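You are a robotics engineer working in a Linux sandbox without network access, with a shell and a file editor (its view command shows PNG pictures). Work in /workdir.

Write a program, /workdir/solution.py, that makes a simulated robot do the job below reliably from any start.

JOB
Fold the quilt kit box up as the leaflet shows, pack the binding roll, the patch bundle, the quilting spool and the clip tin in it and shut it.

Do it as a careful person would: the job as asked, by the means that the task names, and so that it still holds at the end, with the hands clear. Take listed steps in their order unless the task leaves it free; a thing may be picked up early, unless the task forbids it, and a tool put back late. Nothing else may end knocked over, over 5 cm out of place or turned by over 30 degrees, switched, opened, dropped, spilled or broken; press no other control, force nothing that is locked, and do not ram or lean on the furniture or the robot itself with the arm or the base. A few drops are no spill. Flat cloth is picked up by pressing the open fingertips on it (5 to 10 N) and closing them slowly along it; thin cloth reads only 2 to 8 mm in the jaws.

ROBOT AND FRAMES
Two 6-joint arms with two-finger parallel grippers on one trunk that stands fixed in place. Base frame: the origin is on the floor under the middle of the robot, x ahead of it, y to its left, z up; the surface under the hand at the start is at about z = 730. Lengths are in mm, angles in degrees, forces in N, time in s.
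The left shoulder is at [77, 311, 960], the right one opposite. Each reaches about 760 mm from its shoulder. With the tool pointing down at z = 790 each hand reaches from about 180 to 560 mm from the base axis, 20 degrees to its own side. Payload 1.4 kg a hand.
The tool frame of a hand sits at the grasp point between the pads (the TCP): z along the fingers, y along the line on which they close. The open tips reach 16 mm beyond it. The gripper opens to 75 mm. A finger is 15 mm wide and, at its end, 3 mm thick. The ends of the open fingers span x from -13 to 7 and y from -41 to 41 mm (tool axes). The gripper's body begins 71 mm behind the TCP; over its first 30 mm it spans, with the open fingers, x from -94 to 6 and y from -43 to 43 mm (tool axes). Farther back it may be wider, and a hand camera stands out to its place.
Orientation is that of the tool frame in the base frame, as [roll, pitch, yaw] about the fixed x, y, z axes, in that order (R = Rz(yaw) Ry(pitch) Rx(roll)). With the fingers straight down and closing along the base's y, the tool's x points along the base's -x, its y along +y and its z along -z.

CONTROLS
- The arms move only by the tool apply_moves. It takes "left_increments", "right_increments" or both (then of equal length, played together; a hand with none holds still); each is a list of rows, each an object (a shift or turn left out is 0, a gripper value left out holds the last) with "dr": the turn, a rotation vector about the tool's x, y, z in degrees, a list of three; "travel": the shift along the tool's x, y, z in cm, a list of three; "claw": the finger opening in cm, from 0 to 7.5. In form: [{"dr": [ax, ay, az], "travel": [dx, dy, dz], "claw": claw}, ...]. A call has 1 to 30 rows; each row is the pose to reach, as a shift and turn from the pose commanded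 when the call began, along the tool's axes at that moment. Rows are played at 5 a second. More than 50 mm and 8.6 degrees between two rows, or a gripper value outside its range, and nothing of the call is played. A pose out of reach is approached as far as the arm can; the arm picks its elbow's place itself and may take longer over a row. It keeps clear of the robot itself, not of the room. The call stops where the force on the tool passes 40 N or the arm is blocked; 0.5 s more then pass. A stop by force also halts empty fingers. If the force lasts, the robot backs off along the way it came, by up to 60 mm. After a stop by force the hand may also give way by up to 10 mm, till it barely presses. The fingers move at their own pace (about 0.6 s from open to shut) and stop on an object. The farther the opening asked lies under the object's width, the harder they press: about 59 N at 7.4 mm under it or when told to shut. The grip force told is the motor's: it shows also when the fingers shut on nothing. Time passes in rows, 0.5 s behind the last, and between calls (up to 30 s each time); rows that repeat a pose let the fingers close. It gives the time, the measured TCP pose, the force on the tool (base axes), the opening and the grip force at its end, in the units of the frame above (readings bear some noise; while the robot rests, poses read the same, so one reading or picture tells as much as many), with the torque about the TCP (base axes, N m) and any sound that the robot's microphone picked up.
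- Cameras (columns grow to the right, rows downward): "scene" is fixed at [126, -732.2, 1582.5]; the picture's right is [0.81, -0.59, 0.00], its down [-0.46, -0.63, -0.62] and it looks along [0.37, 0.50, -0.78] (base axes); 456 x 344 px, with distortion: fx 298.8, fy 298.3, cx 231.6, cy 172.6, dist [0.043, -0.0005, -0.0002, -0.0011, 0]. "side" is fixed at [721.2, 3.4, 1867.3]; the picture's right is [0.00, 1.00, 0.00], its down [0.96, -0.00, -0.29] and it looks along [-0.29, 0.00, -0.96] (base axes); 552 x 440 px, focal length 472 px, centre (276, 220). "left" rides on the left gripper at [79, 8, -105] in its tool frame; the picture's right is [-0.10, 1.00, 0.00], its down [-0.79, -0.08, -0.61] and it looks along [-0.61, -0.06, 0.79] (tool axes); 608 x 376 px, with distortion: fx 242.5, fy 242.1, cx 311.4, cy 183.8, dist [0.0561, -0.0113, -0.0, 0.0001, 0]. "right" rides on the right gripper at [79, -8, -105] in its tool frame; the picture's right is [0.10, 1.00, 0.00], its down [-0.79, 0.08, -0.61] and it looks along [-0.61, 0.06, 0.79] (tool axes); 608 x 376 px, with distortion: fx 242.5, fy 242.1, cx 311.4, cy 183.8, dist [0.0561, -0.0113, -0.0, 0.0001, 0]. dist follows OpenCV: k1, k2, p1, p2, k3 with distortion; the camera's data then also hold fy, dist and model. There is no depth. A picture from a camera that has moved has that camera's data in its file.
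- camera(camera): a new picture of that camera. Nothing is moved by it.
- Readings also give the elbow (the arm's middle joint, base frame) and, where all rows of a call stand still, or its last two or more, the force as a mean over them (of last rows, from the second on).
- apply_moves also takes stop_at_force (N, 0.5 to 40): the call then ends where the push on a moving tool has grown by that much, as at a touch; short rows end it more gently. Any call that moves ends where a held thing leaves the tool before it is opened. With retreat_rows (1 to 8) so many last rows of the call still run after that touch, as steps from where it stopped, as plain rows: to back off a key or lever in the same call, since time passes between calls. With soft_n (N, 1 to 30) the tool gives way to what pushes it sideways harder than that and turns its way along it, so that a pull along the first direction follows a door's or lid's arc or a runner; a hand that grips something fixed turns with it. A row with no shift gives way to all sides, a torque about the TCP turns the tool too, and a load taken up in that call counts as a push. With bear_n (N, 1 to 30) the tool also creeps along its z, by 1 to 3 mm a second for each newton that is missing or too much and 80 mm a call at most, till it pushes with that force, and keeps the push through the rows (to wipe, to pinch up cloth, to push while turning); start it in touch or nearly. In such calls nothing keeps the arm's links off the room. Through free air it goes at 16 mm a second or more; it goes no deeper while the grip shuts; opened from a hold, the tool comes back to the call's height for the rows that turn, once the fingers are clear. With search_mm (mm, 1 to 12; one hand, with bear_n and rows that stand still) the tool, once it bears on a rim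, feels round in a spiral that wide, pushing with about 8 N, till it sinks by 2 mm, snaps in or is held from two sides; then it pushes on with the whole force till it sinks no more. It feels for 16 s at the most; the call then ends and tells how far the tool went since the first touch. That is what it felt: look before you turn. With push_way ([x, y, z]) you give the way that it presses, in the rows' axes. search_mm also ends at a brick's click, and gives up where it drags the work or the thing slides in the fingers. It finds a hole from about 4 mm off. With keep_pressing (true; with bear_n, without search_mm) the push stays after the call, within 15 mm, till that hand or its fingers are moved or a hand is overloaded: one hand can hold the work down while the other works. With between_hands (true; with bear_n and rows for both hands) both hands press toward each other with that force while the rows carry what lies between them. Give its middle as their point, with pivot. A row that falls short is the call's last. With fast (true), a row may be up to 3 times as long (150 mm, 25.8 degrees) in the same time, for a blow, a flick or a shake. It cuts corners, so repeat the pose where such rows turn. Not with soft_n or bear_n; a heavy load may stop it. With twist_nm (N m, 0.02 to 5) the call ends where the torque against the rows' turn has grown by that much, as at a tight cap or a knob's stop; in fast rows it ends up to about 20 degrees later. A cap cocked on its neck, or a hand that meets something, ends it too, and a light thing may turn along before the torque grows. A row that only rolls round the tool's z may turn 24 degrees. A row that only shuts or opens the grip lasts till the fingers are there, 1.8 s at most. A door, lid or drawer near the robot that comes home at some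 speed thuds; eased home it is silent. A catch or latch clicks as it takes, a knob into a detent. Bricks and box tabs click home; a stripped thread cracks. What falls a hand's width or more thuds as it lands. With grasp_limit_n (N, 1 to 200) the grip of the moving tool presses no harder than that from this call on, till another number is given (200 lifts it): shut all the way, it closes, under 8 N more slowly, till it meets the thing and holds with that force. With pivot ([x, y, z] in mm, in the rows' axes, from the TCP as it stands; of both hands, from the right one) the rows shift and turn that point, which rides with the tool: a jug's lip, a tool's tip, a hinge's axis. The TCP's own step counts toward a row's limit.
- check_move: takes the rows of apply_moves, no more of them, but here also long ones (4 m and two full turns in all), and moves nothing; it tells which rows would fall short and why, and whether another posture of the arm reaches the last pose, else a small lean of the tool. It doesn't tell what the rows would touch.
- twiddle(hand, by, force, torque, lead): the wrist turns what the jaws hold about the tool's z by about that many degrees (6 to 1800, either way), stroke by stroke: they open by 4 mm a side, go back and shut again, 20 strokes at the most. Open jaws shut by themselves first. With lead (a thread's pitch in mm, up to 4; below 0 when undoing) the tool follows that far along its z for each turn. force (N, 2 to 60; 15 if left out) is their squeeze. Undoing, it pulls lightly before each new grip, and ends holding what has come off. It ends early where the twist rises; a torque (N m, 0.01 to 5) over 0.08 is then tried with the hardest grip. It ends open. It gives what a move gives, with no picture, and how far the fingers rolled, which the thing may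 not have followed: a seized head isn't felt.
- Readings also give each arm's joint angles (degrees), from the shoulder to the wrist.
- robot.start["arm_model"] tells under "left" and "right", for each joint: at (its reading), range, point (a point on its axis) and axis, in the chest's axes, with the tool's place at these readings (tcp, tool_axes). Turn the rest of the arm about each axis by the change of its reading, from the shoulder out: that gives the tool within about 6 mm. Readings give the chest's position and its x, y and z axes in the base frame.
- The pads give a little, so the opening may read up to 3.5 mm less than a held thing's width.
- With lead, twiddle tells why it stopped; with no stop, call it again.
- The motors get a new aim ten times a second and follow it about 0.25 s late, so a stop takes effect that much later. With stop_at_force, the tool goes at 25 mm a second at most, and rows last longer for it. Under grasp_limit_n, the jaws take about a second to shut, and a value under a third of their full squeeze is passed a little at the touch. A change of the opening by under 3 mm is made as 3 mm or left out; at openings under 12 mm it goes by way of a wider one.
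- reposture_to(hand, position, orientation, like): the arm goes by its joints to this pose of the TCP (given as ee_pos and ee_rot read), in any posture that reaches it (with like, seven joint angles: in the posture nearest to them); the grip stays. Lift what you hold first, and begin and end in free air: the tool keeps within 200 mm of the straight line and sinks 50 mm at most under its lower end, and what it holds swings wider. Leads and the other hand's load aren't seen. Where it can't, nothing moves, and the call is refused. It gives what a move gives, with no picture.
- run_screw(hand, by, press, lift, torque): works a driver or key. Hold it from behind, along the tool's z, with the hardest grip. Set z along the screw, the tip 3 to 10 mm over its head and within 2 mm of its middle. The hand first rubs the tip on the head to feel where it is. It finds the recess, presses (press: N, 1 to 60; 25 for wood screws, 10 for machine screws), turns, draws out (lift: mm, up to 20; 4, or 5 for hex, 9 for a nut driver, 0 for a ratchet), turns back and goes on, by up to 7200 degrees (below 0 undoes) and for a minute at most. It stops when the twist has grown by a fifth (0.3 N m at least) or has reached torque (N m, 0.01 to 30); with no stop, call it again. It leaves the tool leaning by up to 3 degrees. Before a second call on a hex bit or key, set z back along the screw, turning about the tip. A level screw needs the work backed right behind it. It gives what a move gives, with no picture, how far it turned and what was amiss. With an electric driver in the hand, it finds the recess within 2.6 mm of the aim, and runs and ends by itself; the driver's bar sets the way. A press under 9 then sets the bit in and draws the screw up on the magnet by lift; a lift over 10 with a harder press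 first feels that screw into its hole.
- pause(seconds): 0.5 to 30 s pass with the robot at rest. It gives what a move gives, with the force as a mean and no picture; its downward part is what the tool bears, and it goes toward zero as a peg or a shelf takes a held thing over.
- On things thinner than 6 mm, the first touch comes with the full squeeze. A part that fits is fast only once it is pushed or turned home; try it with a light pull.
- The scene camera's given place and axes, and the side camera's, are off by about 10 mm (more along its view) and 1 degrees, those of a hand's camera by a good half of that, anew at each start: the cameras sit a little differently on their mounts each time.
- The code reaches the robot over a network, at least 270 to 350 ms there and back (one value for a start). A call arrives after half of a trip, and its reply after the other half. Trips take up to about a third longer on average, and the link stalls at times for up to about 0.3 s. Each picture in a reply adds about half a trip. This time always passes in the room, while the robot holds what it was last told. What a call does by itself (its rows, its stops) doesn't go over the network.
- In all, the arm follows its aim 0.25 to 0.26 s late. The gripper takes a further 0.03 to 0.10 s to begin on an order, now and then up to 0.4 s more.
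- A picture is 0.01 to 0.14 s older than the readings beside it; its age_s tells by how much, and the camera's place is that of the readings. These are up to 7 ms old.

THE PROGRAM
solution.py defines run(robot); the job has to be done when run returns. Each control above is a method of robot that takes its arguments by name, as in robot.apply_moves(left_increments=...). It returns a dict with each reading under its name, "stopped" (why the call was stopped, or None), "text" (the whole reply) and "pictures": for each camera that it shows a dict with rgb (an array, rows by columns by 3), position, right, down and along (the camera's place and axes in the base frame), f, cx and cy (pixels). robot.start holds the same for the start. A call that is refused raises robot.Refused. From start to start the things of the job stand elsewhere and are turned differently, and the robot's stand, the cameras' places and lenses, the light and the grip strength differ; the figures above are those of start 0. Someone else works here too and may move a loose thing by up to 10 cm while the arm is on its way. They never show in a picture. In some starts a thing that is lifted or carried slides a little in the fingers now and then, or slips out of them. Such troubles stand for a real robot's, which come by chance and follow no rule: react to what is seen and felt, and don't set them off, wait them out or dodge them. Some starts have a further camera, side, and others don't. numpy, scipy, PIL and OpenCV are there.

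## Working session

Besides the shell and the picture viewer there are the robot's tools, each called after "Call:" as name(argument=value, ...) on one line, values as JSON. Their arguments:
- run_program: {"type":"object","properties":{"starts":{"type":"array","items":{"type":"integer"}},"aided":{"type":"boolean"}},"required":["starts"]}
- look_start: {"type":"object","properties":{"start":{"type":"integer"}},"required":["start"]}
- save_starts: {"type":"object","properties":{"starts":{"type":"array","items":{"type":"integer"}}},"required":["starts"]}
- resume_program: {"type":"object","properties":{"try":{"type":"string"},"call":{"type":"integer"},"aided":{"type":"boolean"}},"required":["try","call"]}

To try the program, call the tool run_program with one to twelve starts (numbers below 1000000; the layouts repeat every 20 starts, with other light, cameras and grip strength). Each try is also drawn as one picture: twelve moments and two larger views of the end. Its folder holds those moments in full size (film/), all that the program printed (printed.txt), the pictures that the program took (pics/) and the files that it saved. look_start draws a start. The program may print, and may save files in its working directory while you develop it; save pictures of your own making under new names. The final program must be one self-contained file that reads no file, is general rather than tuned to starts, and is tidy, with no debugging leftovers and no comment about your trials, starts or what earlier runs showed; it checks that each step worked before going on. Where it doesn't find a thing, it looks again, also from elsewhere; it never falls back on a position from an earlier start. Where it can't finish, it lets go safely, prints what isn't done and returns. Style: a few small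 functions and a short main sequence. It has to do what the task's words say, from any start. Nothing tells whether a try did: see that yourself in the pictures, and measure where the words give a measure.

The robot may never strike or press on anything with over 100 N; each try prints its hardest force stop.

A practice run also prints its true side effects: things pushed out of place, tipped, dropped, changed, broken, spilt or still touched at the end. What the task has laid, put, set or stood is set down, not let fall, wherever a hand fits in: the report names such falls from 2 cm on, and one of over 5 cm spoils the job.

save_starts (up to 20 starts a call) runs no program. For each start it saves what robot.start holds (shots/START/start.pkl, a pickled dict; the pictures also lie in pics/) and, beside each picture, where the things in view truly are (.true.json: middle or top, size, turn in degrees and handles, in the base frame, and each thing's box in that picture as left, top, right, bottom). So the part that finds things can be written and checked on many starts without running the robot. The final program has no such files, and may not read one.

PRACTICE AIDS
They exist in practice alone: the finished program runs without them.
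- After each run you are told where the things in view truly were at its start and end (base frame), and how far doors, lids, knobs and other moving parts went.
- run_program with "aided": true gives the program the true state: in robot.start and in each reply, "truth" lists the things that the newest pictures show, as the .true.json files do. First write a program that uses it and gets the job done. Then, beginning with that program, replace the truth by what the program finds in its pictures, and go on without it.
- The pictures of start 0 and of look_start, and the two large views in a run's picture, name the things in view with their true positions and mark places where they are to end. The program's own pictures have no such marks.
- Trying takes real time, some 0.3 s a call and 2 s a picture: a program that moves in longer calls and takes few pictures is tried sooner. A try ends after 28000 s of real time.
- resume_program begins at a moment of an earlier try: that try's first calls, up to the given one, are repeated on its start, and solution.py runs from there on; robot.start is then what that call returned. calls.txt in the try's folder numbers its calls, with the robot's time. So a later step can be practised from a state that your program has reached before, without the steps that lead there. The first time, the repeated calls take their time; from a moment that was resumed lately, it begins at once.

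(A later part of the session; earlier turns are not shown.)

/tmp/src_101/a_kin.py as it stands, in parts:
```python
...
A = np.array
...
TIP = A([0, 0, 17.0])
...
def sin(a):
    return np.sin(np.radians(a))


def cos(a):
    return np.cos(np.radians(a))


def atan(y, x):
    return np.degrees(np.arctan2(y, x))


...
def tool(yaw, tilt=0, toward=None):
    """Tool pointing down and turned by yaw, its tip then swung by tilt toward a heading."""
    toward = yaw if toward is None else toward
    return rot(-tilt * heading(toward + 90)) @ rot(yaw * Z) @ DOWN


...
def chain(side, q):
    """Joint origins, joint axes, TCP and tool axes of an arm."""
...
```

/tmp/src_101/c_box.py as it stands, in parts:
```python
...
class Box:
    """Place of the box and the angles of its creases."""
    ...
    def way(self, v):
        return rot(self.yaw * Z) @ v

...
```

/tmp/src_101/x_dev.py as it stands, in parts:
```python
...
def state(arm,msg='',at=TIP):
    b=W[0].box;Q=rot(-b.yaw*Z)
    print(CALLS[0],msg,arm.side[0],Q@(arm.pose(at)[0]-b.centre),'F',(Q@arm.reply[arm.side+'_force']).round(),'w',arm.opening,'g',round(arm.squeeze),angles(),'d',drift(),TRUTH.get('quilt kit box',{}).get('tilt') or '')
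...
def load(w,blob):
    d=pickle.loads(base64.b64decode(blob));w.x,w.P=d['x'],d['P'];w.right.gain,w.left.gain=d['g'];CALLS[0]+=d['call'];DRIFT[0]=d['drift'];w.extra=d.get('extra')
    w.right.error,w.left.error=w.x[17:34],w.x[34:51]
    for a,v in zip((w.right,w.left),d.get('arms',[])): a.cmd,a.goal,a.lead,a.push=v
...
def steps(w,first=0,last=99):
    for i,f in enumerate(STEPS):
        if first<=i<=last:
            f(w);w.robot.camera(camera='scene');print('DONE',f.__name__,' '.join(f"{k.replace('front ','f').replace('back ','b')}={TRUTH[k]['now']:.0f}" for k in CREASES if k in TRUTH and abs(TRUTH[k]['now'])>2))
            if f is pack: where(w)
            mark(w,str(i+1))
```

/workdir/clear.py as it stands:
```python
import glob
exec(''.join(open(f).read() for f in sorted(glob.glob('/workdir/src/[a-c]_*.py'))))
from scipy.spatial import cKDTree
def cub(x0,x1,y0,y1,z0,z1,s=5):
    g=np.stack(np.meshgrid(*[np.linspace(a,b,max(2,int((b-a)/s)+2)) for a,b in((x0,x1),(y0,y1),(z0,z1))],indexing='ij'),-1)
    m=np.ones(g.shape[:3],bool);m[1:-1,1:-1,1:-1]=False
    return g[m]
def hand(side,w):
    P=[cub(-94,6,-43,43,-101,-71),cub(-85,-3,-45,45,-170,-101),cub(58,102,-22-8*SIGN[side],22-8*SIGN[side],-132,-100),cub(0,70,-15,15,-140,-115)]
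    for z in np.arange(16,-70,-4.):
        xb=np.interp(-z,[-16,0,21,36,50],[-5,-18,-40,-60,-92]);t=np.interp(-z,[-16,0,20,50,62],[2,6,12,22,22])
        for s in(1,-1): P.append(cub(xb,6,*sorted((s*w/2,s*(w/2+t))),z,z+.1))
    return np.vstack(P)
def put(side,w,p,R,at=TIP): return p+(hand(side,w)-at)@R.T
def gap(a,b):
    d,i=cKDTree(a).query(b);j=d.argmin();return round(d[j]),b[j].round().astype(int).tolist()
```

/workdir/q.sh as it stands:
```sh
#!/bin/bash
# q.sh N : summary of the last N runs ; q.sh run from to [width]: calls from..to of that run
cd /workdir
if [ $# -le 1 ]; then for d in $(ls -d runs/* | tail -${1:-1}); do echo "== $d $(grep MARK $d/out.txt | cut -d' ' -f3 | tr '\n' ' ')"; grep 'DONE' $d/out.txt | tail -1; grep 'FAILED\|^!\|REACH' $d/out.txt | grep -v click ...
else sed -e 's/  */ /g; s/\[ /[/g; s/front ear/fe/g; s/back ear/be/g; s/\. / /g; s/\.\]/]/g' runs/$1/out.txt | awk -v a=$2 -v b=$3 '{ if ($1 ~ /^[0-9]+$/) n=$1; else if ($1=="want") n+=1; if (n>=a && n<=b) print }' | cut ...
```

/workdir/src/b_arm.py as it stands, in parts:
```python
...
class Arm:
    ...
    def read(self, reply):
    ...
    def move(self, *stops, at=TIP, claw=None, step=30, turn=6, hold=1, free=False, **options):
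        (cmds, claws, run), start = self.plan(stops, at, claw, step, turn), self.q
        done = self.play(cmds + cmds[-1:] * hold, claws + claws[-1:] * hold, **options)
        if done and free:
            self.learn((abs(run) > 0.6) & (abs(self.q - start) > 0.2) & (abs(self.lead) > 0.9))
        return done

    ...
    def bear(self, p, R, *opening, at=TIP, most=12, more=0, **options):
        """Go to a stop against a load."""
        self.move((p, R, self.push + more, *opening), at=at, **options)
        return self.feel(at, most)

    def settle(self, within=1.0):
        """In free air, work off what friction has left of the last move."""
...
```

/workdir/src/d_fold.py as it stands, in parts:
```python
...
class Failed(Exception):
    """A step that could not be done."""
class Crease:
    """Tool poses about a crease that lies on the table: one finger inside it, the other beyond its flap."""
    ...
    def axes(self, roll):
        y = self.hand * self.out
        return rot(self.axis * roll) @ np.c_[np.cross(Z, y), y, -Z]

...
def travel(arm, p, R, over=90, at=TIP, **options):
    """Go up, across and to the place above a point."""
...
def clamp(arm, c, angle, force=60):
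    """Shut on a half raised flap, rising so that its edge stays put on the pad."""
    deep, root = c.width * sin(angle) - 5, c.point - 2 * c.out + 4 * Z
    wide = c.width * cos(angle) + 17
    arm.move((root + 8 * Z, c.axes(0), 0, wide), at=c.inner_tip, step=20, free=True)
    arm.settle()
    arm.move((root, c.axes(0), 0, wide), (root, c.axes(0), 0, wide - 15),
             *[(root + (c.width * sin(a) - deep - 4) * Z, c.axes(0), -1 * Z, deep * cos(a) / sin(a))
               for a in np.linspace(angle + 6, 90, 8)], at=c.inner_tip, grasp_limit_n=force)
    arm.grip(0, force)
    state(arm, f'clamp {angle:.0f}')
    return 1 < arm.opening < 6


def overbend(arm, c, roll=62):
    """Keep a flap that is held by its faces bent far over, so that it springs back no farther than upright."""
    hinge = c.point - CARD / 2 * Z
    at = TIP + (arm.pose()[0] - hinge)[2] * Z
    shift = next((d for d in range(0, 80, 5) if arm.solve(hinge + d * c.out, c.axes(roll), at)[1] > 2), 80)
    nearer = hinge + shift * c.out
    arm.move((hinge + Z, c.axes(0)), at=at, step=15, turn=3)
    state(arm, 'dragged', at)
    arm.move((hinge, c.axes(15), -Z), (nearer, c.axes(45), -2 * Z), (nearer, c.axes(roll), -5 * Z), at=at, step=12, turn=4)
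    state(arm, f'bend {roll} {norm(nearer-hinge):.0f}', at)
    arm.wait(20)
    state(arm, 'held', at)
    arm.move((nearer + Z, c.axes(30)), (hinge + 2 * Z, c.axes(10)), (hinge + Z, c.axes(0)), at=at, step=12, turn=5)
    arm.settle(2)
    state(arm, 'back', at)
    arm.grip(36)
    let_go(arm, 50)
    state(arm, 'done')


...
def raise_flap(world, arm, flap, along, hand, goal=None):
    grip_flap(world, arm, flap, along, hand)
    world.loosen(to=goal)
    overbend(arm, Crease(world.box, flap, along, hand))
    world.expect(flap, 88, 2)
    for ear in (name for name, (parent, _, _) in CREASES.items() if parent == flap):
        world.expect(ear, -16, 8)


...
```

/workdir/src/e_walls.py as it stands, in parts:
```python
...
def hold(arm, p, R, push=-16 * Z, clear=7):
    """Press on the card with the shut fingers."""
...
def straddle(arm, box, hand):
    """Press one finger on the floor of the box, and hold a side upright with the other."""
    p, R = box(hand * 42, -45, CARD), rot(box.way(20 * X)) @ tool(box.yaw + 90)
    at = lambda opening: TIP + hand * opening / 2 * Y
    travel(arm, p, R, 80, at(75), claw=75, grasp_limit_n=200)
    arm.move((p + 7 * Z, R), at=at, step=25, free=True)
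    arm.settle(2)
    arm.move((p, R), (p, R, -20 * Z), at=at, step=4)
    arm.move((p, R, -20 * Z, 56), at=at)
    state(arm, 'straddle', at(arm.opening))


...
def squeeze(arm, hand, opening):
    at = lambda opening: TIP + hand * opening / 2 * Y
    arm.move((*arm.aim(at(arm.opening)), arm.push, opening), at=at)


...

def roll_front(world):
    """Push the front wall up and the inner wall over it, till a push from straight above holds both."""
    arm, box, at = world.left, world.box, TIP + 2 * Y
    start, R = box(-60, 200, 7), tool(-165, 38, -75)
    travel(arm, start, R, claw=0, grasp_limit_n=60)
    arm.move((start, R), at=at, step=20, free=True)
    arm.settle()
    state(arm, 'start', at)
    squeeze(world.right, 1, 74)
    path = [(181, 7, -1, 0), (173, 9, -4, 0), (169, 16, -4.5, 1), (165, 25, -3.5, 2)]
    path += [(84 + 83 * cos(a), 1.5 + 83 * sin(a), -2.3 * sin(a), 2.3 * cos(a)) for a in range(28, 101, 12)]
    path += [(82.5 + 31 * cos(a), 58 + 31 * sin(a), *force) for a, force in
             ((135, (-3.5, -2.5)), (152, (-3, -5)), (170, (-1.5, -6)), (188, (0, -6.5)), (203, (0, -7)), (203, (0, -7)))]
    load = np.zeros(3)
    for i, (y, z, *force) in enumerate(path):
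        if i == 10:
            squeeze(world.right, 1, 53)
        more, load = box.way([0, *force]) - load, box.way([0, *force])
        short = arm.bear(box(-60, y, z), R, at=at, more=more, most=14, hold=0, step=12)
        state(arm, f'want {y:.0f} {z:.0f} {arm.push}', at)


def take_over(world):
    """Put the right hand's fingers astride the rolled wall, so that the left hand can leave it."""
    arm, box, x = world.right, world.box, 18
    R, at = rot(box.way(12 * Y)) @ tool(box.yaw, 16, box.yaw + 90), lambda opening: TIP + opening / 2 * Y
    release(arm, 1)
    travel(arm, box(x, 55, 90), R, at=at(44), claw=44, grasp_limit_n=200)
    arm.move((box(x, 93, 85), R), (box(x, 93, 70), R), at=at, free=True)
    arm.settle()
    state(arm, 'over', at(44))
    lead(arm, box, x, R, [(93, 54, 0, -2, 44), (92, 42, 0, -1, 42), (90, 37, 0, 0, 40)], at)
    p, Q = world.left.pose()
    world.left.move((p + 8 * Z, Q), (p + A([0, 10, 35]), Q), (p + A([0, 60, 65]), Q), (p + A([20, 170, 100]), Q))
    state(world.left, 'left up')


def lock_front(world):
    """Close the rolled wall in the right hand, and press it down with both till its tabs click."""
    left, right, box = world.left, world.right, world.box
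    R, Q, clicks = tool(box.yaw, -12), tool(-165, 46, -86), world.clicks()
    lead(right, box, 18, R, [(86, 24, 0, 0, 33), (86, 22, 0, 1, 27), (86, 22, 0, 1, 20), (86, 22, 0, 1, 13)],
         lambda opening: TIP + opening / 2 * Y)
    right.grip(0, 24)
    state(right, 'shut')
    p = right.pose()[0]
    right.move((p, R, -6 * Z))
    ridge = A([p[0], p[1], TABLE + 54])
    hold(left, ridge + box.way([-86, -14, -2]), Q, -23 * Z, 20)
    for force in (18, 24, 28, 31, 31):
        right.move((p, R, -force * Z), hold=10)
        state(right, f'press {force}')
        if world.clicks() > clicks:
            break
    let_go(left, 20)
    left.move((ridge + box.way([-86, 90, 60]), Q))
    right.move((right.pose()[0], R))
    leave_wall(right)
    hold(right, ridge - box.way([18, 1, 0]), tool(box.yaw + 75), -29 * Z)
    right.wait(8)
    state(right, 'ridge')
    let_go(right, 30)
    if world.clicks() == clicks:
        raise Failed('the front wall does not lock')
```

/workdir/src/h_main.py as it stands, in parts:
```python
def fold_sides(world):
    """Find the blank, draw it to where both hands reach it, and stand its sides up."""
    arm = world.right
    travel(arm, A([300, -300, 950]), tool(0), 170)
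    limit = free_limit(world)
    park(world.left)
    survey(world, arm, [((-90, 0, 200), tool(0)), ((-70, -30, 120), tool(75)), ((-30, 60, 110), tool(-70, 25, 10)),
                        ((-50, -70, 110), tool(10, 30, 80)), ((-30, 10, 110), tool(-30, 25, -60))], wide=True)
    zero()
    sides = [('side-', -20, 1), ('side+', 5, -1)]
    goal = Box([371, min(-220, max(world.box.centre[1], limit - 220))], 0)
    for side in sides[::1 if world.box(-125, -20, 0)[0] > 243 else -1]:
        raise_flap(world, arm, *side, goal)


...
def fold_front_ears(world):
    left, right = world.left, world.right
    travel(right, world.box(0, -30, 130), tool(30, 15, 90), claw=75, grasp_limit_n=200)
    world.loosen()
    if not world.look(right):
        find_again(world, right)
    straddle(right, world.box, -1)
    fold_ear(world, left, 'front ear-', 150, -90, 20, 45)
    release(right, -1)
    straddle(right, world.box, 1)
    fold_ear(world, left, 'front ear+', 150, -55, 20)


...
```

```bash
cd /workdir && ./q.sh 109_start11 20 220 150
```

```text
21 look r 87 0 [358.5 -294.1 5.5] moved [1.1 0.2 0.1] d [-4.5 -1.9 0.3] 
24 look r 127 0 [358.1 -293.7 5.9] moved [-0.4 0.4 0.4] d [-4.1 -2.3 -0.1] 
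27 look r 58 0 [359.5 -293.9 5.6] moved [1.3 -0.2 -0.3] d [-1.3 0.2 0.3] 
30 pinch r [90.8 -4.1 4.8] F [6 1 17] w 52.0 g 12 d [-0.3 0.2 0.2] 
32 roll 48 r [94.5 -2.1 5.5] F [5 -1 14] w 26.0 g 0 side+=6 d [-1.3 0.2 0.2] 
36 look r 64 0 [358.8 -294.4 5.6] moved [-0.6 -0.5 -0.1] d [-1.7 0.7 0.3] 
42 pinch r [91.6 -4.1 4.4] F [7 0 18] w 50.6 g 16 d [-1.7 0.7 0.3] 
45 roll 48 r [93.4 -2 3.5] F [6 -0 19] w 46.2 g 8 side+=58 d [-2.7 0.7 0.3] 
49 look r 55 0 [357.1 -294.7 5.6] moved [-1.7 -0.3 -0 ] d [-2 1 0.3] 
55 pinch r [90.4 -3.6 4.4] F [6 1 18] w 48.0 g 10 side+=25 d [-0 1 0.3] 
58 roll 48 r [92.4 -2.2 4 ] F [4 -0 20] w 40.4 g 10 side+=80 d [-3 1 0.3] 
62 look r 45 0 [357.9 -294.7 5.4] moved [0.7 0 -0.2] d [-1.8 1 0.4] side+=41(37)
66 clamp 41 r [88.2 -6.8 24.1] F [8 -0 -1] w 2.0 g 56 side+=89 d [-8.8 -1 -0.1] 
67 dragged r [88.2 -7.4 4 ] F [-8 -3 2] w 2.0 g 56 d [-7.9 -3 0.6] 1
68 bend 62 30 r [125 -8.5 5.9] F [4 -2 13] w 4.0 g 56 side+=146 fe+=-16 be+=-17 d [25.1 -4 -0.4] 
69 held r [123.3 -8.3 2.9] F [1 -1 8] w 2.0 g 56 side+=152 fe+=-43 be+=-43 d [25.1 -4 -0.4] 
70 back r [94.6 -4 3.4] F [-8 0 1] w 2.0 g 56 side+=90 fe+=-22 be+=-23 d [-1.9 2 0.6] 1
72 done r [102.2 -3.4 79.9] F [-0 2 -2] w 36.0 g 0 d [-3.9 2 0.6] 
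75 look r 69 0 [370.2 -282.5 0.7] moved [-0.8 0.2 0.7] d [-3 1.8 -0.1] be+=-16(-23)
! 77 right ["right hand out of reach, approached as far as the arm can: row 6 (row 6: the arm would meet the robot's body; short by 7.0 mm and 1.0 deg
78 pinch r [-92.9 -19.8 3.5] F [-8 1 22] w 50.4 g 16 d [-4 1.8 0 ] 
81 roll 48 r [-95.3 -20.3 6.2] F [-10 2 20] w 46.2 g 11 side-=52 d [-3 1.8 0 ] 
85 look r 45 0 [371.6 -282.3 0.6] moved [1.4 0.2 -0.1] d [-2.4 1.6 -0 ] side-=26(22) be+=-16(-23)
! 90 right ["right hand out of reach, approached as far as the arm can: row 6 (row 6: the arm would meet the robot's body; short by 5.0 mm and 1.0 deg
91 pinch r [-93.8 -20.4 3.7] F [-9 1 24] w 45.0 g 15 side-=23 d [-4.4 1.6 0.1] 
94 roll 48 r [-95.5 -20.9 7.1] F [-9 -0 18] w 41.2 g 11 side-=77 d [-3.4 1.6 0.1] 
98 look r 47 0 [371.3 -282.4 0.8] moved [-0.3 -0.1 0.2] d [-2.2 1.7 -0 ] side-=40(36) be+=-16(-23)
101 clamp 40 r [-91 -20.3 30 ] F [-6 3 7] w 3.2 g 8 side-=88 d [0.8 1.7 -0 ] 
102 dragged r [-90.2 -20.2 2.7] F [3 -1 -4] w 3.0 g 8 d [2.1 2 0.7] 
! 103 right ['the right forearm leant on something, up to 13 N', 'stopped in row 16 (right hand): the arm was blocked; the commanded pose is now the m
103 bend 62 55 r [-138.4 -22 1.1] F [3 1 1] w 3.2 g 9 side-=136 d [-41.9 1 -0.4] 1
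104 held r [-138.3 -22.1 0.8] F [4 0 -1] w 3.2 g 8 fe-=-2 be-=-2 d [-41.9 1 -0.4] 1
! 105 right ['the right forearm leant on something, up to 4 N']
108 back r [-95.3 -21.1 0.8] F [-3 -3 0] w 2.8 g 7 side-=88 d [-3.9 1 -0.4] 2
110 done r [-85.8 -18.4 79.7] F [-2 -1 -2] w 35.8 g 0 side-=81 d [-3.9 1 -0.5] 
DONE fold_sides side-=81 side+=90 fear+=-22 bear+=-23
MARK 1 111
114 look r 70 0 [369.1 -280.8 -0.2] moved [-1.9 2 -0.2] d [-2 -0.9 -0.3] side-=88(81) fe-=-16(-1) be-=-16(-1)
120 pinch r [-23.2 139 3.9] F [2 7 18] w 48.8 g 15 d [-3 0.1 -0.3] 
123 roll 48 r [-24 141.8 7.3] F [0 6 22] w 43.6 g 12 top=3 inner=49 d [-3 0.1 -0.3] 
127 look r 57 0 [369 -280.3 -0.2] moved [-0.1 0.5 0 ] d [-1.9 -0.4 -0.3] side-=88(80) fe-=-16(-1) be-=-16(-1)
132 pinch r [-24.6 138.2 4.1] F [3 8 17] w 46.6 g 12 top=0 inner=20 d [-1.9 0.6 -0.3] 
135 roll 48 r [-25.2 140 7.1] F [0 5 23] w 40.8 g 12 inner=73 d [-2.9 -0.4 -0.3] 
139 look r 46 0 [368.8 -279.9 -0.3] moved [-0.1 0.3 -0 ] d [-2.7 -0.8 -0.2] side-=88(80) fe-=-16(-1) be-=-16(-1)
144 look l 107 0 [366.1 -279.7 -0.1] moved [-2.7 0.3 0.2] d [0 -1 -0.5] inner=39(35) side-=88(80)
147 look l 97 1 [366.1 -278.5 -0.1] moved [-0 1.2 -0 ] d [0 -2.2 -0.4] inner=39(35) side-=88(80)
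150 look l 111 4 [366.1 -278.3 -0.2] moved [-0 0.2 -0.1] d [0.1 -2.4 -0.4] inner=39(35)
153 look l 138 0 [366.3 -278.1 -0.2] moved [0.2 0.2 -0 ] d [-0.2 -2.6 -0.3] inner=39(35)
slant 35
159 hold l [0.5 39.3 6.5] F [0 3 21] w 0.0 g 32 inner=35 d [-0.2 -2.6 -0.3] 
slant 15
163 be+ r [95.3 -123.6 14.6] F [9 -4 -2] w 0.0 g 0 be+=12 d [-0.2 -2.6 -0.3] 
164 be+ r [76.2 -117.6 15.5] F [9 -3 -3] w 0.0 g 0 be+=41 d [-0.2 -2.6 -0.3] 
165 be+ r [54.3 -103 21.4] F [7 -5 -4] w 0.0 g 0 be+=74 d [-0.2 -2.6 -0.3] 
166 be+ r [51.4 -78.4 19.1] F [6 -5 -2] w 0.0 g 0 be+=108 d [-0.2 -2.6 -0.3] 
167 be+ r [63.8 -59.5 17.2] F [-1 -2 1] w 0.0 g 0 be+=138 d [-0.2 -2.6 -0.3] 
168 up r [52.1 -119.1 80.4] F [1 0 -3] w 0.0 g 0 side+=88 be+=70 d [-0.2 -2.6 -0.3] 
slant 15
172 be- r [-95.1 -132.1 15.3] F [-4 1 2] w 0.0 g 0 side-=82 be-=15 d [-0.2 -2.6 -0.3] 
173 be- r [-75.1 -123.5 19.7] F [-6 2 2] w 0.0 g 0 side-=84 be-=37 d [-0.2 -2.6 -0.3] 
174 be- r [-61.3 -104.7 22.6] F [-2 -1 -3] w 0.0 g 0 side-=82 be-=70 d [-0.2 -2.6 -0.3] 
175 be- r [-57.5 -80.1 21.9] F [5 -5 -3] w 0.0 g 0 side-=80 be-=108 d [-0.2 -2.6 -0.3] 
176 be- r [-66.1 -58.7 14.6] F [3 -4 -2] w 0.0 g 0 side-=78 be-=144 d [-0.2 -2.6 -0.3] 
177 up r [-51 -118.6 80.3] F [-1 1 -3] w 0.0 g 0 be-=73 d [-0.2 -2.6 -0.3] 
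DONE fold_back_ears inner=35 side-=78 bear-=73 side+=88 fear+=-22 bear+=70
MARK 2 180
183 look r 77 0 [366.3 -282 -0.2] moved [-0 -3.9 -0 ] d [0.9 0.3 -0.3] inner=39(35) side-=81(78) be-=62(73) side+=92(88) be+=67(70)
188 straddle r [-43.8 -44.2 4.9] F [-4 -3 24] w 56.0 g 0 side-=83 d [-0.1 0.3 -0.3] 
slant 50
! 191 left ['stopped in row 5 (left hand): the force on the tool passed its limit at 40 N (the readings are from after the stop); the commanded pose i
192 fe- l [-90.9 126.4 21.9] F [-4 4 5] w 0.0 g 0 inner=31 side-=81 d [11.9 -7.7 -7.2] 
193 fe- l [-68.6 119.3 25.2] F [-5 4 4] w 0.0 g 0 fe-=4 d [19.9 -15.7 -9.5] 
194 fe- l [-55.6 102 29.5] F [-4 5 4] w 0.0 g 0 fe-=9 d [26.9 -30.7 -11.3] 
195 fe- l [-54.5 78.7 28.6] F [-5 6 4] w 0.0 g 0 fe-=5 d [32.9 -54.7 -12.4] 
196 fe- l [-65.5 56.2 23.5] F [-4 7 4] w 0.0 g 0 fe-=2 d [30.9 -70.7 -10.7] 
197 fe- l [-82.6 42.6 23.3] F [-3 6 5] w 0.0 g 0 inner=29 fe+=-18 d [25.9 -80.7 -8.8] 
198 up l [-48.2 117.3 82.6] F [4 -5 -4] w 0.0 g 0 inner=27 d [28.9 -79.7 -10 ] 
207 straddle r [50.3 -47.1 6 ] F [4 -0 16] w 56.2 g 0 side+=80 d [32.9 -79.7 -10.7] 
slant 32
212 fe+ l [91.9 128.4 12.1] F [10 -7 -3] w 0.0 g 0 d [32.9 -79.7 -10.7] 
213 fe+ l [67.8 118.4 15.8] F [9 -8 -4] w 0.0 g 0 d [32.9 -79.7 -10.7] 
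214 fe+ l [57.1 107.2 16.7] F [-2 6 0] w 0.0 g 0 d [32.9 -79.7 -10.7] 
215 fe+ l [60.6 86.7 30.3] F [-6 12 4] w 0.0 g 0 top=5 inner=53 d [32.9 -79.7 -10.7] 
216 fe+ l [71 68 20] F [-9 14 3] w 0.0 g 0 front=2 top=8 inner=64 d [32.9 -79.7 -10.7] 
217 fe+ l [82.1 61 10.8] F [-11 15 3] w 0.0 g 0 inner=68 d [32.9 -80.7 -11.1] 
218 up l [51.4 118.2 78.5] F [-1 0 -4] w 0.0 g 0 top=1 inner=36 d [32.9 -80.7 -11.1] 
DONE fold_front_ears inner=36 side-=81 bear-=73 side+=80 fear+=-18 bear+=70
MARK 3 219
```

```bash
cd /workdir && cat > t.py <<'E'
exec(open('clear.py').read())
import pickle,json
np.set_printoptions(precision=0,suppress=True,linewidth=170)
L=pickle.load(open('runs/109_start11/log.pkl','rb'))
for e in L:
    if 'leant' in e['o']['text']:
        q=np.delete(A(e['o']['right_joint angles']),2);P,ax,p,R=chain('right',q)
        print(q,e['cmd']);print(P-[0,0,730],p-[0,0,730],R[:,2]*100);print([l for l in e['o']['text'].split('\n') if 'leant' in l or 'stopped' in l])
for s in range(20):
    T={}
    for f in glob.glob(f'shots/{s}/pics/*.true.json'):
        j=json.load(open(f))
        for t in (j if isinstance(j,list) else j.get('things',j.get('truth',[]))): T[t['name']]=t
    if s==0: print(list(T))
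    print(s,*[f"{k[:7]}{A(T[k].get('centre',T[k].get('top')))[:2]}" for k in T if not k.startswith('quilt kit box ') and not k.startswith('quilt kit box:') and ('centre' in T[k] or 'top' in T[k])])
E
python3 t.py
```

```text
[  7.  54. 102.  75.  86. -86.] [  6.  69.  89.  83.  83. -90.]
[[  60. -300.  230.]
 [  80. -297.  230.]
 [ 292. -270.  385.]
 [ 445. -250.  186.]
 [ 388. -257.  140.]
 [ 388. -257.  140.]] [ 260. -305.   36.] [-78.  -2. -63.]
['the right forearm leant on something, up to 13 N', 'stopped in row 16 (right hand): the arm was blocked; the commanded pose is now the measured one']
[ 11.  11. 147.  23.  90. -80.] [ 11.  10. 147.  24.  91. -80.]
[[  60. -300.  230.]
 [  80. -296.  230.]
 [ 130. -287.  489.]
 [ 273. -260.  283.]
 [ 271. -260.  209.]
 [ 271. -260.  209.]] [ 267. -305.   43.] [  -3.   -1. -100.]
['the right forearm leant on something, up to 4 N']
['quilt kit box', 'binding roll', 'quilt kit box inside', 'patch bundle', 'quilting spool', 'clip tin', 'quilt kit box right front ear', 'quilt kit box right side', 'quilt kit box front wall', 'quilt kit box wall top', 'quilt kit box inner wall', 'quilt kit box right back ear', 'quilt kit box back wall', 'quilt kit box left front ear', 'quilt kit box left side', 'quilt kit box left back ear']
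0 quilt k[ 444. -227.] binding[417. 138.] patch b[510. 242.] quiltin[493. 146.] clip ti[436. 238.]
1 quilt k[365. -74.] binding[280. 193.] patch b[368. 301.] quiltin[356. 205.] clip ti[295. 294.] parts b[324. 247.]
2 quilt k[ 454. -306.] binding[410. 123.] patch b[496.  13.] quiltin[404.  46.] clip ti[505.  86.]
3 quilt k[ 393. -210.] binding[478. 269.] patch b[526. 138.] quiltin[449. 198.] clip ti[557. 204.]
4 quilt k[ 360. -199.] binding[342.  88.] patch b[300. 221.] quiltin[374. 158.] clip ti[266. 157.] parts b[321. 155.]
5 quilt k[ 393. -274.] binding[449.  57.] patch b[310.  54.] quiltin[391. 108.] clip ti[362.   3.]
6 quilt k[ 449. -127.] binding[439. 269.] patch b[336. 175.] quiltin[362. 269.] clip ti[409. 171.] parts b[387. 222.]
7 quilt k[414. -75.] binding[575. 288.] patch b[435. 288.] quiltin[518. 339.] clip ti[487. 236.]
8 quilt k[470. -60.] binding[412. 268.] patch b[543. 318.] quiltin[484. 240.] clip ti[476. 348.] parts b[477. 293.]
9 quilt k[ 476. -263.] binding[383.  93.] patch b[510. 150.] quiltin[456.  69.] clip ti[441. 177.] parts b[446. 122.]
10 quilt k[ 486. -195.] binding[595. 198.] patch b[468. 139.] quiltin[522. 221.] clip ti[537. 113.] parts b[532. 168.]
11 quilt k[ 354. -296.] binding[389.  32.] patch b[256.  74.] quiltin[350.  99.] clip ti[290.   9.] parts b[323.  53.]
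12 quilt k[ 396. -286.] binding[380. 186.] patch b[406.  49.] quiltin[340. 121.] clip ti[447. 109.] parts b[393. 118.]
13 quilt k[ 462. -176.] binding[388. 179.] patch b[502.  98.] quiltin[405. 104.] clip ti[490. 170.] parts b[445. 138.]
14 quilt k[ 467. -165.] binding[611. 184.] patch b[511. 281.] quiltin[606. 261.] clip ti[512. 208.]
15 quilt k[ 430. -160.] binding[426. 140.] patch b[519. 245.] quiltin[502. 149.] clip ti[445. 241.]
16 quilt k[ 431. -170.] binding[299. 189.] patch b[423. 125.] quiltin[326. 117.] clip ti[401. 195.] parts b[361. 157.]
17 quilt k[ 397. -224.] binding[422. 139.] patch b[516. 242.] quiltin[498. 147.] clip ti[442. 239.]
18 quilt k[ 443. -172.] binding[469. 133.] patch b[522. 262.] quiltin[539. 166.] clip ti[454. 234.] parts b[496. 198.]
19 quilt k[ 472. -255.] binding[512. 194.] patch b[592.  80.] quiltin[503. 118.] clip ti[605. 152.]
```

```bash
cd /workdir && ./q.sh 109_start3 20 220 400 | grep -v look | grep 'side[-+]=\|slant' | sed -e 's/ F \[[^]]*\]//; s/ d \[.*//' | cut -c1-110; ./q.sh 109_start10 20 165 400 | grep  'roll\|clamp\|held\|done\|pinch' | sed -e 's/ F \[[^]]*\]//' | cut -c1-110
```

```text
35 roll 48 r [-94 -20.3 7.7] w 45.6 g 13 side-=51
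45 pinch r [-92.4 -19.2 4.3] w 48.4 g 16 side-=21
48 roll 48 r [-94.3 -20 8.5] w 41.7 g 11 side-=75
58 clamp 40 r [-91 -21.9 27.6] w 3.5 g 7 side-=86
60 bend 62 65 r [-150.1 -23.1 1.2] w 3.1 g 56 side-=146 fe-=-16 be-=-16
61 held r [-149.9 -23.1 -0.2] w 2.0 g 56 side-=149 fe-=-34 be-=-34
63 back r [-93.8 -21.4 2.2] w 2.0 g 56 side-=89 fe-=-17 be-=-17
75 roll 48 r [93.8 -0.9 6.7] w 28.5 g 0 side+=16
88 roll 48 r [92.5 -1.7 4.4] w 43.7 g 13 side+=69
98 clamp 37 r [89.4 -7.6 27.6] w 3.5 g 7 side+=85
100 bend 62 0 r [93.1 -8.4 5.2] w 3.9 g 56 side+=146 fe+=-16 be+=-16
101 held r [91.5 -8 2.3] w 2.0 g 56 side+=151 fe+=-42 be+=-42
102 back r [94.2 -4.9 3.2] w 2.0 g 56 side+=90 fe+=-22 be+=-22
DONE fold_sides side-=88 fear-=-17 bear-=-17 side+=90 fear+=-22 bear+=-22
slant 35
slant 15
slant 15
172 be- r [-65.5 -59.2 13.9] w 0.0 g 37 side-=85 be-=142
DONE fold_back_ears inner=36 side-=85 fear-=-17 bear-=72 side+=89 fear+=-22 bear+=69
slant 20
196 fe- l [-77.7 41.3 20.1] w 0.0 g 32 side-=83 fe-=165
slant 23
215 fe+ l [55.7 105.4 18.6] w 0.0 g 32 side+=85 fe+=69
DONE fold_front_ears inner=36 side-=83 fear-=85 bear-=72 side+=85 fear+=90 bear+=68
33 pinch r [-91.7 -19.1 2.1] w 51.1 g 14 d [-1.7 2.4 0.5] 
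35 roll 38 r [-94.3 -19.6 3.6] w 27.0 g 0 side-=8 d [-0.7 2.4 0.5] 
43 pinch r [-91.2 -21.2 1.8] w 51.4 g 14 d [-2.3 1.1 0.2] 
46 roll 38 r [-94.7 -22.2 5.1] w 45.9 g 14 side-=50 d [-0.3 1.1 0.2] 
54 pinch r [-92.1 -20.6 2.3] w 46.6 g 12 side-=22 d [-1.6 2.8 0.3] 
57 roll 38 r [-94.4 -21.8 4.9] w 42.9 g 11 side-=64 d [-1.6 2.8 0.3] 
66 pinch r [-92.6 -22.3 2.3] w 38.5 g 8 side-=37 d [-0.9 1.6 -0.1] 
! 67 right ['stopped in row 4 (right hand): the held thing left the tool; the commanded pose is now the measur
68 roll 25 r [-93.1 -23.2 2.7] w 25.5 g 0 side-=71 d [-0.9 1.6 -0.1] 
78 clamp 38 r [-86.8 -22.6 31.6] w 3.3 g 10 side-=85 d [8.9 0.7 -0.3] 
81 held r [-156.1 -21.6 1.4] w 2.2 g 52 side-=150 fe-=-35 be-=-36 d [-62 0.3 -0 ] 
84 done r [-84.2 -15.8 83.9] w 36.3 g 0 d [-2 1.3 -0 ] 
90 pinch r [92.8 -2.2 2.6] w 51.4 g 13 d [-0.8 2.5 0.4] 
92 roll 48 r [88.7 -1.6 2 ] w 26.6 g 0 side+=5 d [-3.8 2.5 0.4] 
102 pinch r [92.9 -1 2.3] w 51.4 g 15 d [-1.1 3.1 0.2] 
103 roll 32 r [93.4 -0.7 1.9] w 37.0 g 0 d [-4.1 3.1 0.2] 
113 pinch r [92.7 -3.8 1.5] w 50.3 g 15 d [-1.5 3.7 -0.1] 
115 roll 48 r [91.4 -2.8 2.2] w 28.9 g 0 d [-4.5 2.7 0.6] 
125 pinch r [93.6 -2.8 2.3] w 50.7 g 15 d [-0.7 4.1 0.1] 
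128 roll 48 r [88.2 -0.8 1.2] w 45.5 g 12 side-=89 side+=54 d [-6.7 4.1 0.6] 
138 pinch r [95.4 -1.9 2.2] w 44.8 g 10 side+=24 d [-1.1 4.3 0.4] 
141 roll 48 r [93.3 1.3 3.6] w 41.1 g 11 side+=77 d [-1.1 4.3 0.4] 
151 clamp 40 r [94 -7.2 27 ] w 2.2 g 52 side+=89 d [-2.3 2.6 -0.2] 
154 held r [92.2 -6.3 2.7] w 2.2 g 52 side+=151 fe+=-42 be+=-42 d [-4 2.3 -0 ] 
160 done r [99.3 0.1 76.7] w 36.3 g 0 d [-3 9.3 0.6] 
```

```bash
cd /workdir
python3 - <<'E'
import re
def sub(f,a,b):
    s=open(f).read();assert a in s,(f,a);open(f,'w').write(s.replace(a,b))
f='src/d_fold.py'
sub(f,"""    arm.move((root, c.axes(0), 0, wide), (root, c.axes(0), 0, wide - 15),
             *[(root + (c.width * sin(a) - deep - 4) * Z, c.axes(0), -1 * Z, deep * cos(a) / sin(a))
               for a in np.linspace(angle + 6, 90, 8)], at=c.inner_tip, grasp_limit_n=force)
""","""    arm.move((root, c.axes(0), 0, wide), (root, c.axes(0), 0, wide - 15),
             *[(root + (c.width * sin(a) - deep - 4) * Z, c.axes(0), -1 * Z, deep * cos(a) / sin(a))
               for a in [*np.linspace(angle + 6, atan(deep, 7), 6), 90]], at=c.inner_tip, grasp_limit_n=force)
""")
sub(f,"def overbend(arm, c, roll=62):","def overbend(arm, c, roll):")
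sub(f,"""    overbend(arm, Crease(world.box, flap, along, hand))
""","""    wall_under_wrist = flap == 'side-' and world.box.angle['side+'] > 45
    overbend(arm, Crease(world.box, flap, along, hand), 58 if wall_under_wrist else 62)
""")
f='src/h_main.py'
sub(f,"Box([371,","Box([382,")
sub(f,"150, -90, 20, 45)","150, -90, 20, 37)")
f='src/e_walls.py'
s=open(f).read()
a=s.index("def roll_front");b=s.index("def take_over")
s=s[:a]+'''def roll_path():
    """The fingertip's way across the front wall: rows of y, z and the load along y and z."""
    path = [(178, 7, -1, 0), (171, 9, -3.5, 0), (166, 16, -4, 1), (159, 25, -3.2, 2)]
    for a in range(30, 103, 12):
        r = np.interp(a, [30, 64, 100], [72, 72, 81])
        path.append((84 + r * cos(a), 1.5 + r * sin(a), -2.5 * sin(a), 2.5 * cos(a)))
    over = ((135, -3.5, -2.5), (152, -3, -5), (170, -1.5, -6), (188, 0, -6.5), (203, 0, -7), (203, 0, -7))
    return path + [(82.5 + 31 * cos(a), 58 + 31 * sin(a), *load) for a, *load in over]


def roll_front(world):
    """Push the front wall up and the inner wall over it, till a push from straight above holds both.

    False if the finger slips off.
    """
    arm, box, at = world.left, world.box, TIP + 2 * Y
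    start, R, load = box(-60, 196, 7), tool(-165, 38, -75), np.zeros(3)
    travel(arm, start, R, claw=0, grasp_limit_n=60)
    arm.move((start, R), at=at, step=20, free=True)
    arm.settle()
    state(arm, 'start', at)
    squeeze(world.right, 1, 74)
    for i, (y, z, *force) in enumerate(roll_path()):
        if i == 10:
            squeeze(world.right, 1, 53)
        more, load = box.way([0, *force]) - load, box.way([0, *force])
        arm.bear(box(-60, y, z), R, at=at, more=more, most=14, hold=0, step=12)
        state(arm, f'want {y:.0f} {z:.0f} {arm.push}', at)
        if i >= 12 and arm.push[2] > -2.5:
            return False
    return True


'''+s[b:]
s=s.replace("""    hold(left, ridge + box.way([-86, -14, -2]), Q, -23 * Z, 20)
""","""    beside = ridge + box.way([max(-86, 318 - ridge[0]), -14, -2])
    hold(left, beside, Q, -23 * Z, 20)
""").replace("left.move((ridge + box.way([-86, 90, 60]), Q))","left.move((beside + box.way([0, 104, 62]), Q))")
s=s.replace("arm.move((p, R, -20 * Z, 56), at=at)","arm.move((p, R, -20 * Z, 54.5), at=at)")
open(f,'w').write(s)
sub('src/h_main.py',"""    roll_front(world)
""","""    if not any(roll_front(world) for _ in range(3)):
        raise Failed('the front wall does not roll over')
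""")
E
./mk.sh runs/109_start3/ck_3.pkl <<'E'
def main(w): steps(w,3)
E
tail -3 runs/109_start3/calls.txt; sed -n 219,222p runs/109_start3/calls.txt
```

```text
279 555.3 s reposture_to
280 556.8 s apply_moves
281 559.9 s apply_moves
219 445.9 s apply_moves
220 446.3 s camera
221 453.2 s apply_moves
222 454.3 s reposture_to
```

Call:
resume_program(try="109_start3", call=220, aided=true)

```text
start 3: the program ran to its end; ended at 1258 s after 442 calls; force stops 0; side effects: kit box roll is still touched; kit box lid is still touched; picture: runs/110_start3/film.png
truly, at the start (base frame, mm): quilt kit box middle [393.0, -210.0, 731.0], turned 141.0 degrees; binding roll middle [478.0, 269.0, 753.0], turned -133.0 degrees; quilt kit box inside top [392.0, -211.0, 733.0], turned 141.0 degrees; patch bundle middle [526.0, 138.0, 749.0], turned -129.0 degrees; quilting spool middle [449.0, 198.0, 755.0], turned -133.0 degrees; clip tin middle [557.0, 204.0, 747.0], turned -136.0 degrees; quilt kit box right side middle [301.0, -135.0, 731.0], turned to 0.0 degrees (shut 90.0, open 0.0); quilt kit box right front ear middle [371.0, -50.0, 731.0], turned to -0.0 degrees (shut 90.0, open 0.0); quilt kit box right back ear middle [232.0, -220.0, 731.0], turned to 0.0 degrees (shut 90.0, open 0.0); quilt kit box front wall middle [462.0, -125.0, 731.0], turned to -0.0 degrees (shut 90.0, open 0.0); quilt kit box wall top middle [480.0, -103.0, 731.0], turned to -0.0 degrees (shut 90.0, open 0.0); quilt kit box back wall middle [324.0, -295.0, 731.0], turned to -0.0 degrees (shut 90.0, open 0.0); quilt kit box inner wall middle [497.0, -82.0, 731.0], turned to -0.0 degrees (shut 90.0, open 0.0); quilt kit box right lid wing middle [172.0, -310.0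, 731.0], turned to 0.0 degrees (shut 90.0, open 0.0); quilt kit box left side middle [485.0, -285.0, 731.0], turned to 0.0 degrees (shut 90.0, open 0.0); quilt kit box left front ear middle [554.0, -200.0, 731.0], turned to -0.0 degrees (shut 90.0, open 0.0)
truly, at the end (base frame, mm): quilt kit box middle [359.0, -114.0, 732.0], turned 178.0 degrees; binding roll middle [394.0, -91.0, 748.0], turned -155.0 degrees; quilt kit box inside top [359.0, -116.0, 733.0], turned 178.0 degrees; patch bundle middle [394.0, -147.0, 744.0], turned 179.0 degrees; quilting spool middle [321.0, -83.0, 750.0], turned -167.0 degrees; clip tin middle [319.0, -146.0, 743.0], turned 178.0 degrees; quilt kit box wall top middle [362.0, -34.0, 782.0], turned to 83.5 degrees (shut 90.0, open 0.0); quilt kit box lid flap middle [360.0, -106.0, 914.0], turned to 32.0 degrees (shut 90.0, open 0.0); quilt kit box front wall middle [362.0, -31.0, 757.0], turned to 90.5 degrees (shut 90.0, open 0.0); quilt kit box inner wall middle [362.0, -38.0, 758.0], turned to 95.6 degrees (shut 90.0, open 0.0); quilt kit box lid middle [357.0, -172.0, 842.0], turned to 59.2 degrees (shut 90.0, open 0.0); quilt kit box right front ear middle [297.0, -32.0, 757.0], turned to 90.8 degrees (shut 90.0, open 0.0); quilt kit box left front ear middle [426.0, -36.0, 757.0], turned to 90.8 degrees (shut 90.0, open 0.0); quilt kit box right lid wing middle [268.0, -151.0, 833.0], turned to 87.4 degrees (shut 90.0, open 0.0); quilt kit box left lid wing middle [448.0, -157.0, 833.0], turned to 87.1 degrees (shut 90.0, open 0.0); quilt kit box right side middle [265.0, -111.0, 757.0], turned to 88.9 degrees (shut 90.0, open 0.0)
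truly, parts that move: quilt kit box right side turns from 90 (shut) to 0 (open) degrees: 0 at the start, 0 to 149.4 on the way, 88.9 at the end; quilt kit box right front ear turns from 90 (shut) to 0 (open) degrees: -0 at the start, -33.6 to 165 on the way, 90.8 at the end; quilt kit box right back ear turns from 90 (shut) to 0 (open) degrees: 0 at the start, -34.1 to 168.3 on the way, 88.4 at the end; quilt kit box front wall turns from 90 (shut) to 0 (open) degrees: -0 at the start, -0.1 to 90.6 on the way, 90.5 at the end; quilt kit box wall top turns from 90 (shut) to 0 (open) degrees: -0 at the start, -0.2 to 89.7 on the way, 83.5 at the end; quilt kit box back wall turns from 90 (shut) to 0 (open) degrees: -0 at the start, -0.8 to 90.5 on the way, 51.1 at the end; quilt kit box inner wall turns from 90 (shut) to 0 (open) degrees: -0 at the start, -0 to 134.4 on the way, 95.6 at the end; quilt kit box right lid wing turns from 90 (shut) to 0 (open) degrees: 0 at the start, 0 to 151.1 on the way, 87.4 at the end
FAILED the lid is stuck
```

```bash
cd /workdir && ./q.sh 1; ./q.sh 110_start3 226 292 400 | sed -e 's/ F \[[^]]*\]//; s/ d \[.*//' | cut -c1-120 | grep '='; grep -A1 DONE runs/110_start3/out.txt | grep -v 'MARK\|--' | cut -c1-220; ./q.sh 110_start3 630 700 170
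```

```text
== runs/110_start3 256 288 419 493 589 
DONE pack front=90 top=84 inner=96 back=30 tuck=43 side-=90 fear-=90 bear-=92 wing-=90 side+=91 fear+=90 bear+=90 wing+=90
! 259 right ['stopped in row 1 (right hand): the held thing left the tool; the commanded pose is now the measured one']
FAILED the lid is stuck
226 start l [-60.3 195 7.3] w 0.0 g 32 inner=36 fe-=85 be-=72 side+=85 fe+=90 be+=68
230 want 166 16 [0.7 -6.8 -2.2] l [-58 169.7 16.1] w 0.0 g 32 top=2 inner=47
231 want 159 25 [0 -4.5 -0.5] l [-56.6 150.2 31.5] w 0.0 g 32 front=6 top=7 inner=61 side-=83
232 want 146 37 [-0.9 -2.2 0.7] l [-57.1 149.4 34.7] w 0.0 g 32 front=9 inner=58
233 want 138 50 [-1.8 -2.5 2.3] l [-59.8 147.1 39.6] w 0.0 g 32 front=14
234 want 126 60 [-1.6 -3.2 2 ] l [-62.2 130.6 55.5] w 0.0 g 32 front=29 inner=60
235 want 113 68 [-1.4 -2.8 1.4] l [-61.3 106.4 73.1] w 0.0 g 32 front=52 inner=57
236 want 100 75 [-0.5 -3.1 -0.5] l [-62.4 92 84.3] w 0.0 g 32 front=61 inner=54
237 want 84 80 [-0.3 -2.5 -1.1] l [-62 77.7 84.6] w 0.0 g 32 front=71 fe-=86
239 want 67 81 [-0.1 -2.1 -1.8] l [-61.7 63.5 83.3] w 0.0 g 32 front=81 fe-=88 side+=88
240 want 61 80 [-0 -2.5 -3.5] l [-61.8 56.5 81.5] w 0.0 g 32 front=85
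241 want 55 73 [-0.5 -0.5 -4.8] l [-61.9 50.7 71.6] w 0.0 g 32 top=10 inner=72
242 want 52 63 [-1.1 2.3 -4.2] l [-61.1 51.6 58.3] w 0.0 g 32 front=83 inner=97
243 want 52 54 [-1.3 4 -4.4] l [-59.7 52 52.7] w 0.0 g 31 inner=108 side-=85
244 want 54 46 [-1.4 4.1 -4.9] l [-59.1 53.6 46.4] w 0.0 g 32 front=87 inner=120 side-=87
245 want 54 46 [-1.8 4.5 -4.4] l [-59 53.6 45.4] w 0.0 g 32 inner=122
254 want 92 42 [-0.1 0.1 -2.7] r [19.5 92.7 43.7] w 43.7 g 1 inner=124
255 want 90 37 [-0.3 0.2 -4.1] r [19.8 91.8 42.9] w 39.8 g 2 inner=126
256 left up l [-38.8 224.1 145.4] w 0.0 g 32 inner=128
257 want 86 24 [-0.1 -0.3 -3.1] r [17.3 88.5 20.5] w 33.1 g 2 front=90 top=8 inner=134 fe-=90
258 want 86 22 [-0.1 -0.1 -1.7] r [17.8 84.2 20.5] w 26.1 g 5 top=18
260 want 86 22 [-0.1 0.1 -0.5] r [17.7 84.1 21.2] w 19.5 g 7 top=30 inner=130 side-=89
261 want 86 22 [-0.1 0 0.3] r [18.1 87.2 22.6] w 14.0 g 12 top=42 inner=127
262 shut r [18.1 80.4 22.6] w 11.3 g 19 top=48
270 hold l [-51.9 65.7 50.4] w 0.0 g 32 top=60 inner=120
271 press 18 r [18.8 80.7 20.3] w 8.6 g 21 top=62 inner=117
272 press 24 r [18.7 80.8 18.9] w 9.0 g 22 top=80 inner=100
282 hold r [-1.6 76.2 51.8] w 0.0 g 43 top=90 inner=91
DONE fold_front front=89 top=88 inner=91 side-=89 fear-=90 bear-=72 side+=89 fear+=90 bear+=68
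DONE fold_front front=89 top=88 inner=91 side-=89 fear-=90 bear-=72 side+=89 fear+=90 bear+=68
DONE fold_lid_flaps front=89 top=86 inner=93 tuck=43 side-=89 fear-=90 bear-=72 wing-=90 side+=89 fear+=90 bear+=68 wing+=90
DONE fold_back front=90 top=84 inner=96 back=30 tuck=43 side-=90 fear-=90 bear-=92 wing-=90 side+=91 fear+=90 bear+=90 wing+=90
DONE pack front=90 top=84 inner=96 back=30 tuck=43 side-=90 fear-=90 bear-=92 wing-=90 side+=91 fear+=90 bear+=90 wing+=90
{'spool': ([-40.0, 30.0, 20.0], -167.0, 0), 'roll': ([34.0, 24.0, 18.0], -155.0, 0), 'bundle': ([35.0, -31.0, 14.0], 179.0, 0), 'tin': ([-39.0, -33.0, 12.0], 178.0, 0)}
630 press [0 0.7 -2 ] l [5 61.4 68.2] F [0 -1 3] w 56.2 g 0 lid=84 d [-3.5 5.1 0.2] 
631 press [0 0.5 -1.6] l [4.6 61.6 62.9] F [0 -0 5] w 56.2 g 0 lid=86 tuck=39 d [-3.5 5.1 0.2] 
632 press [0 0.8 -2.3] l [4.5 61.7 61.6] F [0 -1 7] w 56.2 g 0 tuck=32 d [-3.5 5.1 0.2] 
633 press [0 1.3 -3.9] l [5 62.1 60.6] F [-0 1 8] w 56.2 g 1 tuck=28 d [-3.5 5.1 0.2] 
634 press [0.1 1.9 -5.6] l [5.1 62.2 59.7] F [-1 0 9] w 56.2 g 1 tuck=23 d [-3.5 5.1 0.2] 
635 press [0.1 2.3 -7 ] l [5.4 61.9 58.4] F [1 -1 11] w 56.2 g 2 lid=88 tuck=15 d [-3.5 5.1 0.2] 
642 look r 164 0 [365.5 -110.9 -1.5] moved [-0.3 4.8 0.1] d [-3.2 3.3 0.1] top=89(84) inner=90(96) wing+=93(90)
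645 look l 19 0 [363.5 -112.2 -1.7] moved [-2 -1.3 -0.2] d [-1.2 4.6 0.3] top=89(84) inner=90(96) wing+=93(90)
651 hold l [-0.3 78.8 56.3] F [-4 5 20] w 0.0 g 28 back=51 lid=52 tuck=32 be-=88 d [-1.2 4.6 0.3] 
655 shut 102 [1.9 1 2.3] [0.2 0 0.5] r [-1.9 -62.1 170.7] F [7 -1 0] w 0.0 g 31 lid=55 d [-1.2 3.6 0.3] 
656 shut 106 [-1.4 -0.3 1.6] [0 -0.3 1.1] r [1.3 -52.7 169.4] F [6 -2 1] w 0.0 g 31 d [-1.2 3.6 0.3] 
657 shut 110 [0.4 -0.7 2.2] [-0 -0.8 1.8] r [-0.4 -44.4 166.4] F [5 -1 1] w 0.0 g 31 lid=58 d [-1.2 3.6 0.3] 
658 shut 113 [0.2 0.8 -0 ] [0 -0.6 1.7] r [-0.2 -38 165.7] F [4 -1 2] w 0.0 g 32 d [-1.2 3.6 0.3] 
659 shut 117 [0.7 -1.4 -2.2] [0.1 -0.6 1.2] r [-0.8 -28.3 164.4] F [2 -1 2] w 0.0 g 31 d [-1.2 3.6 0.3] 
660 shut 121 [0.8 3.6 -4.6] [0.4 0.9 -0.6] r [-0.7 -26 162.9] F [-4 -4 1] w 0.0 g 31 lid=60 d [-1.2 3.6 0.3] 
661 shut 125 [1.1 9.1 -8.8] [0.9 4.1 -4.3] r [-0.9 -24.4 162.6] F [-6 -9 5] w 0.0 g 32 d [-1.2 3.6 0.3] 
662 shut 134 [1.7 21 -21.9] [0.6 3.8 -4.6] r [-1.1 -21.2 163.5] F [-6 -17 17] w 0.0 g 31 wing-=88 wing+=87 d [-1.2 3.6 0.3] 
FAILED the lid is stuck
```

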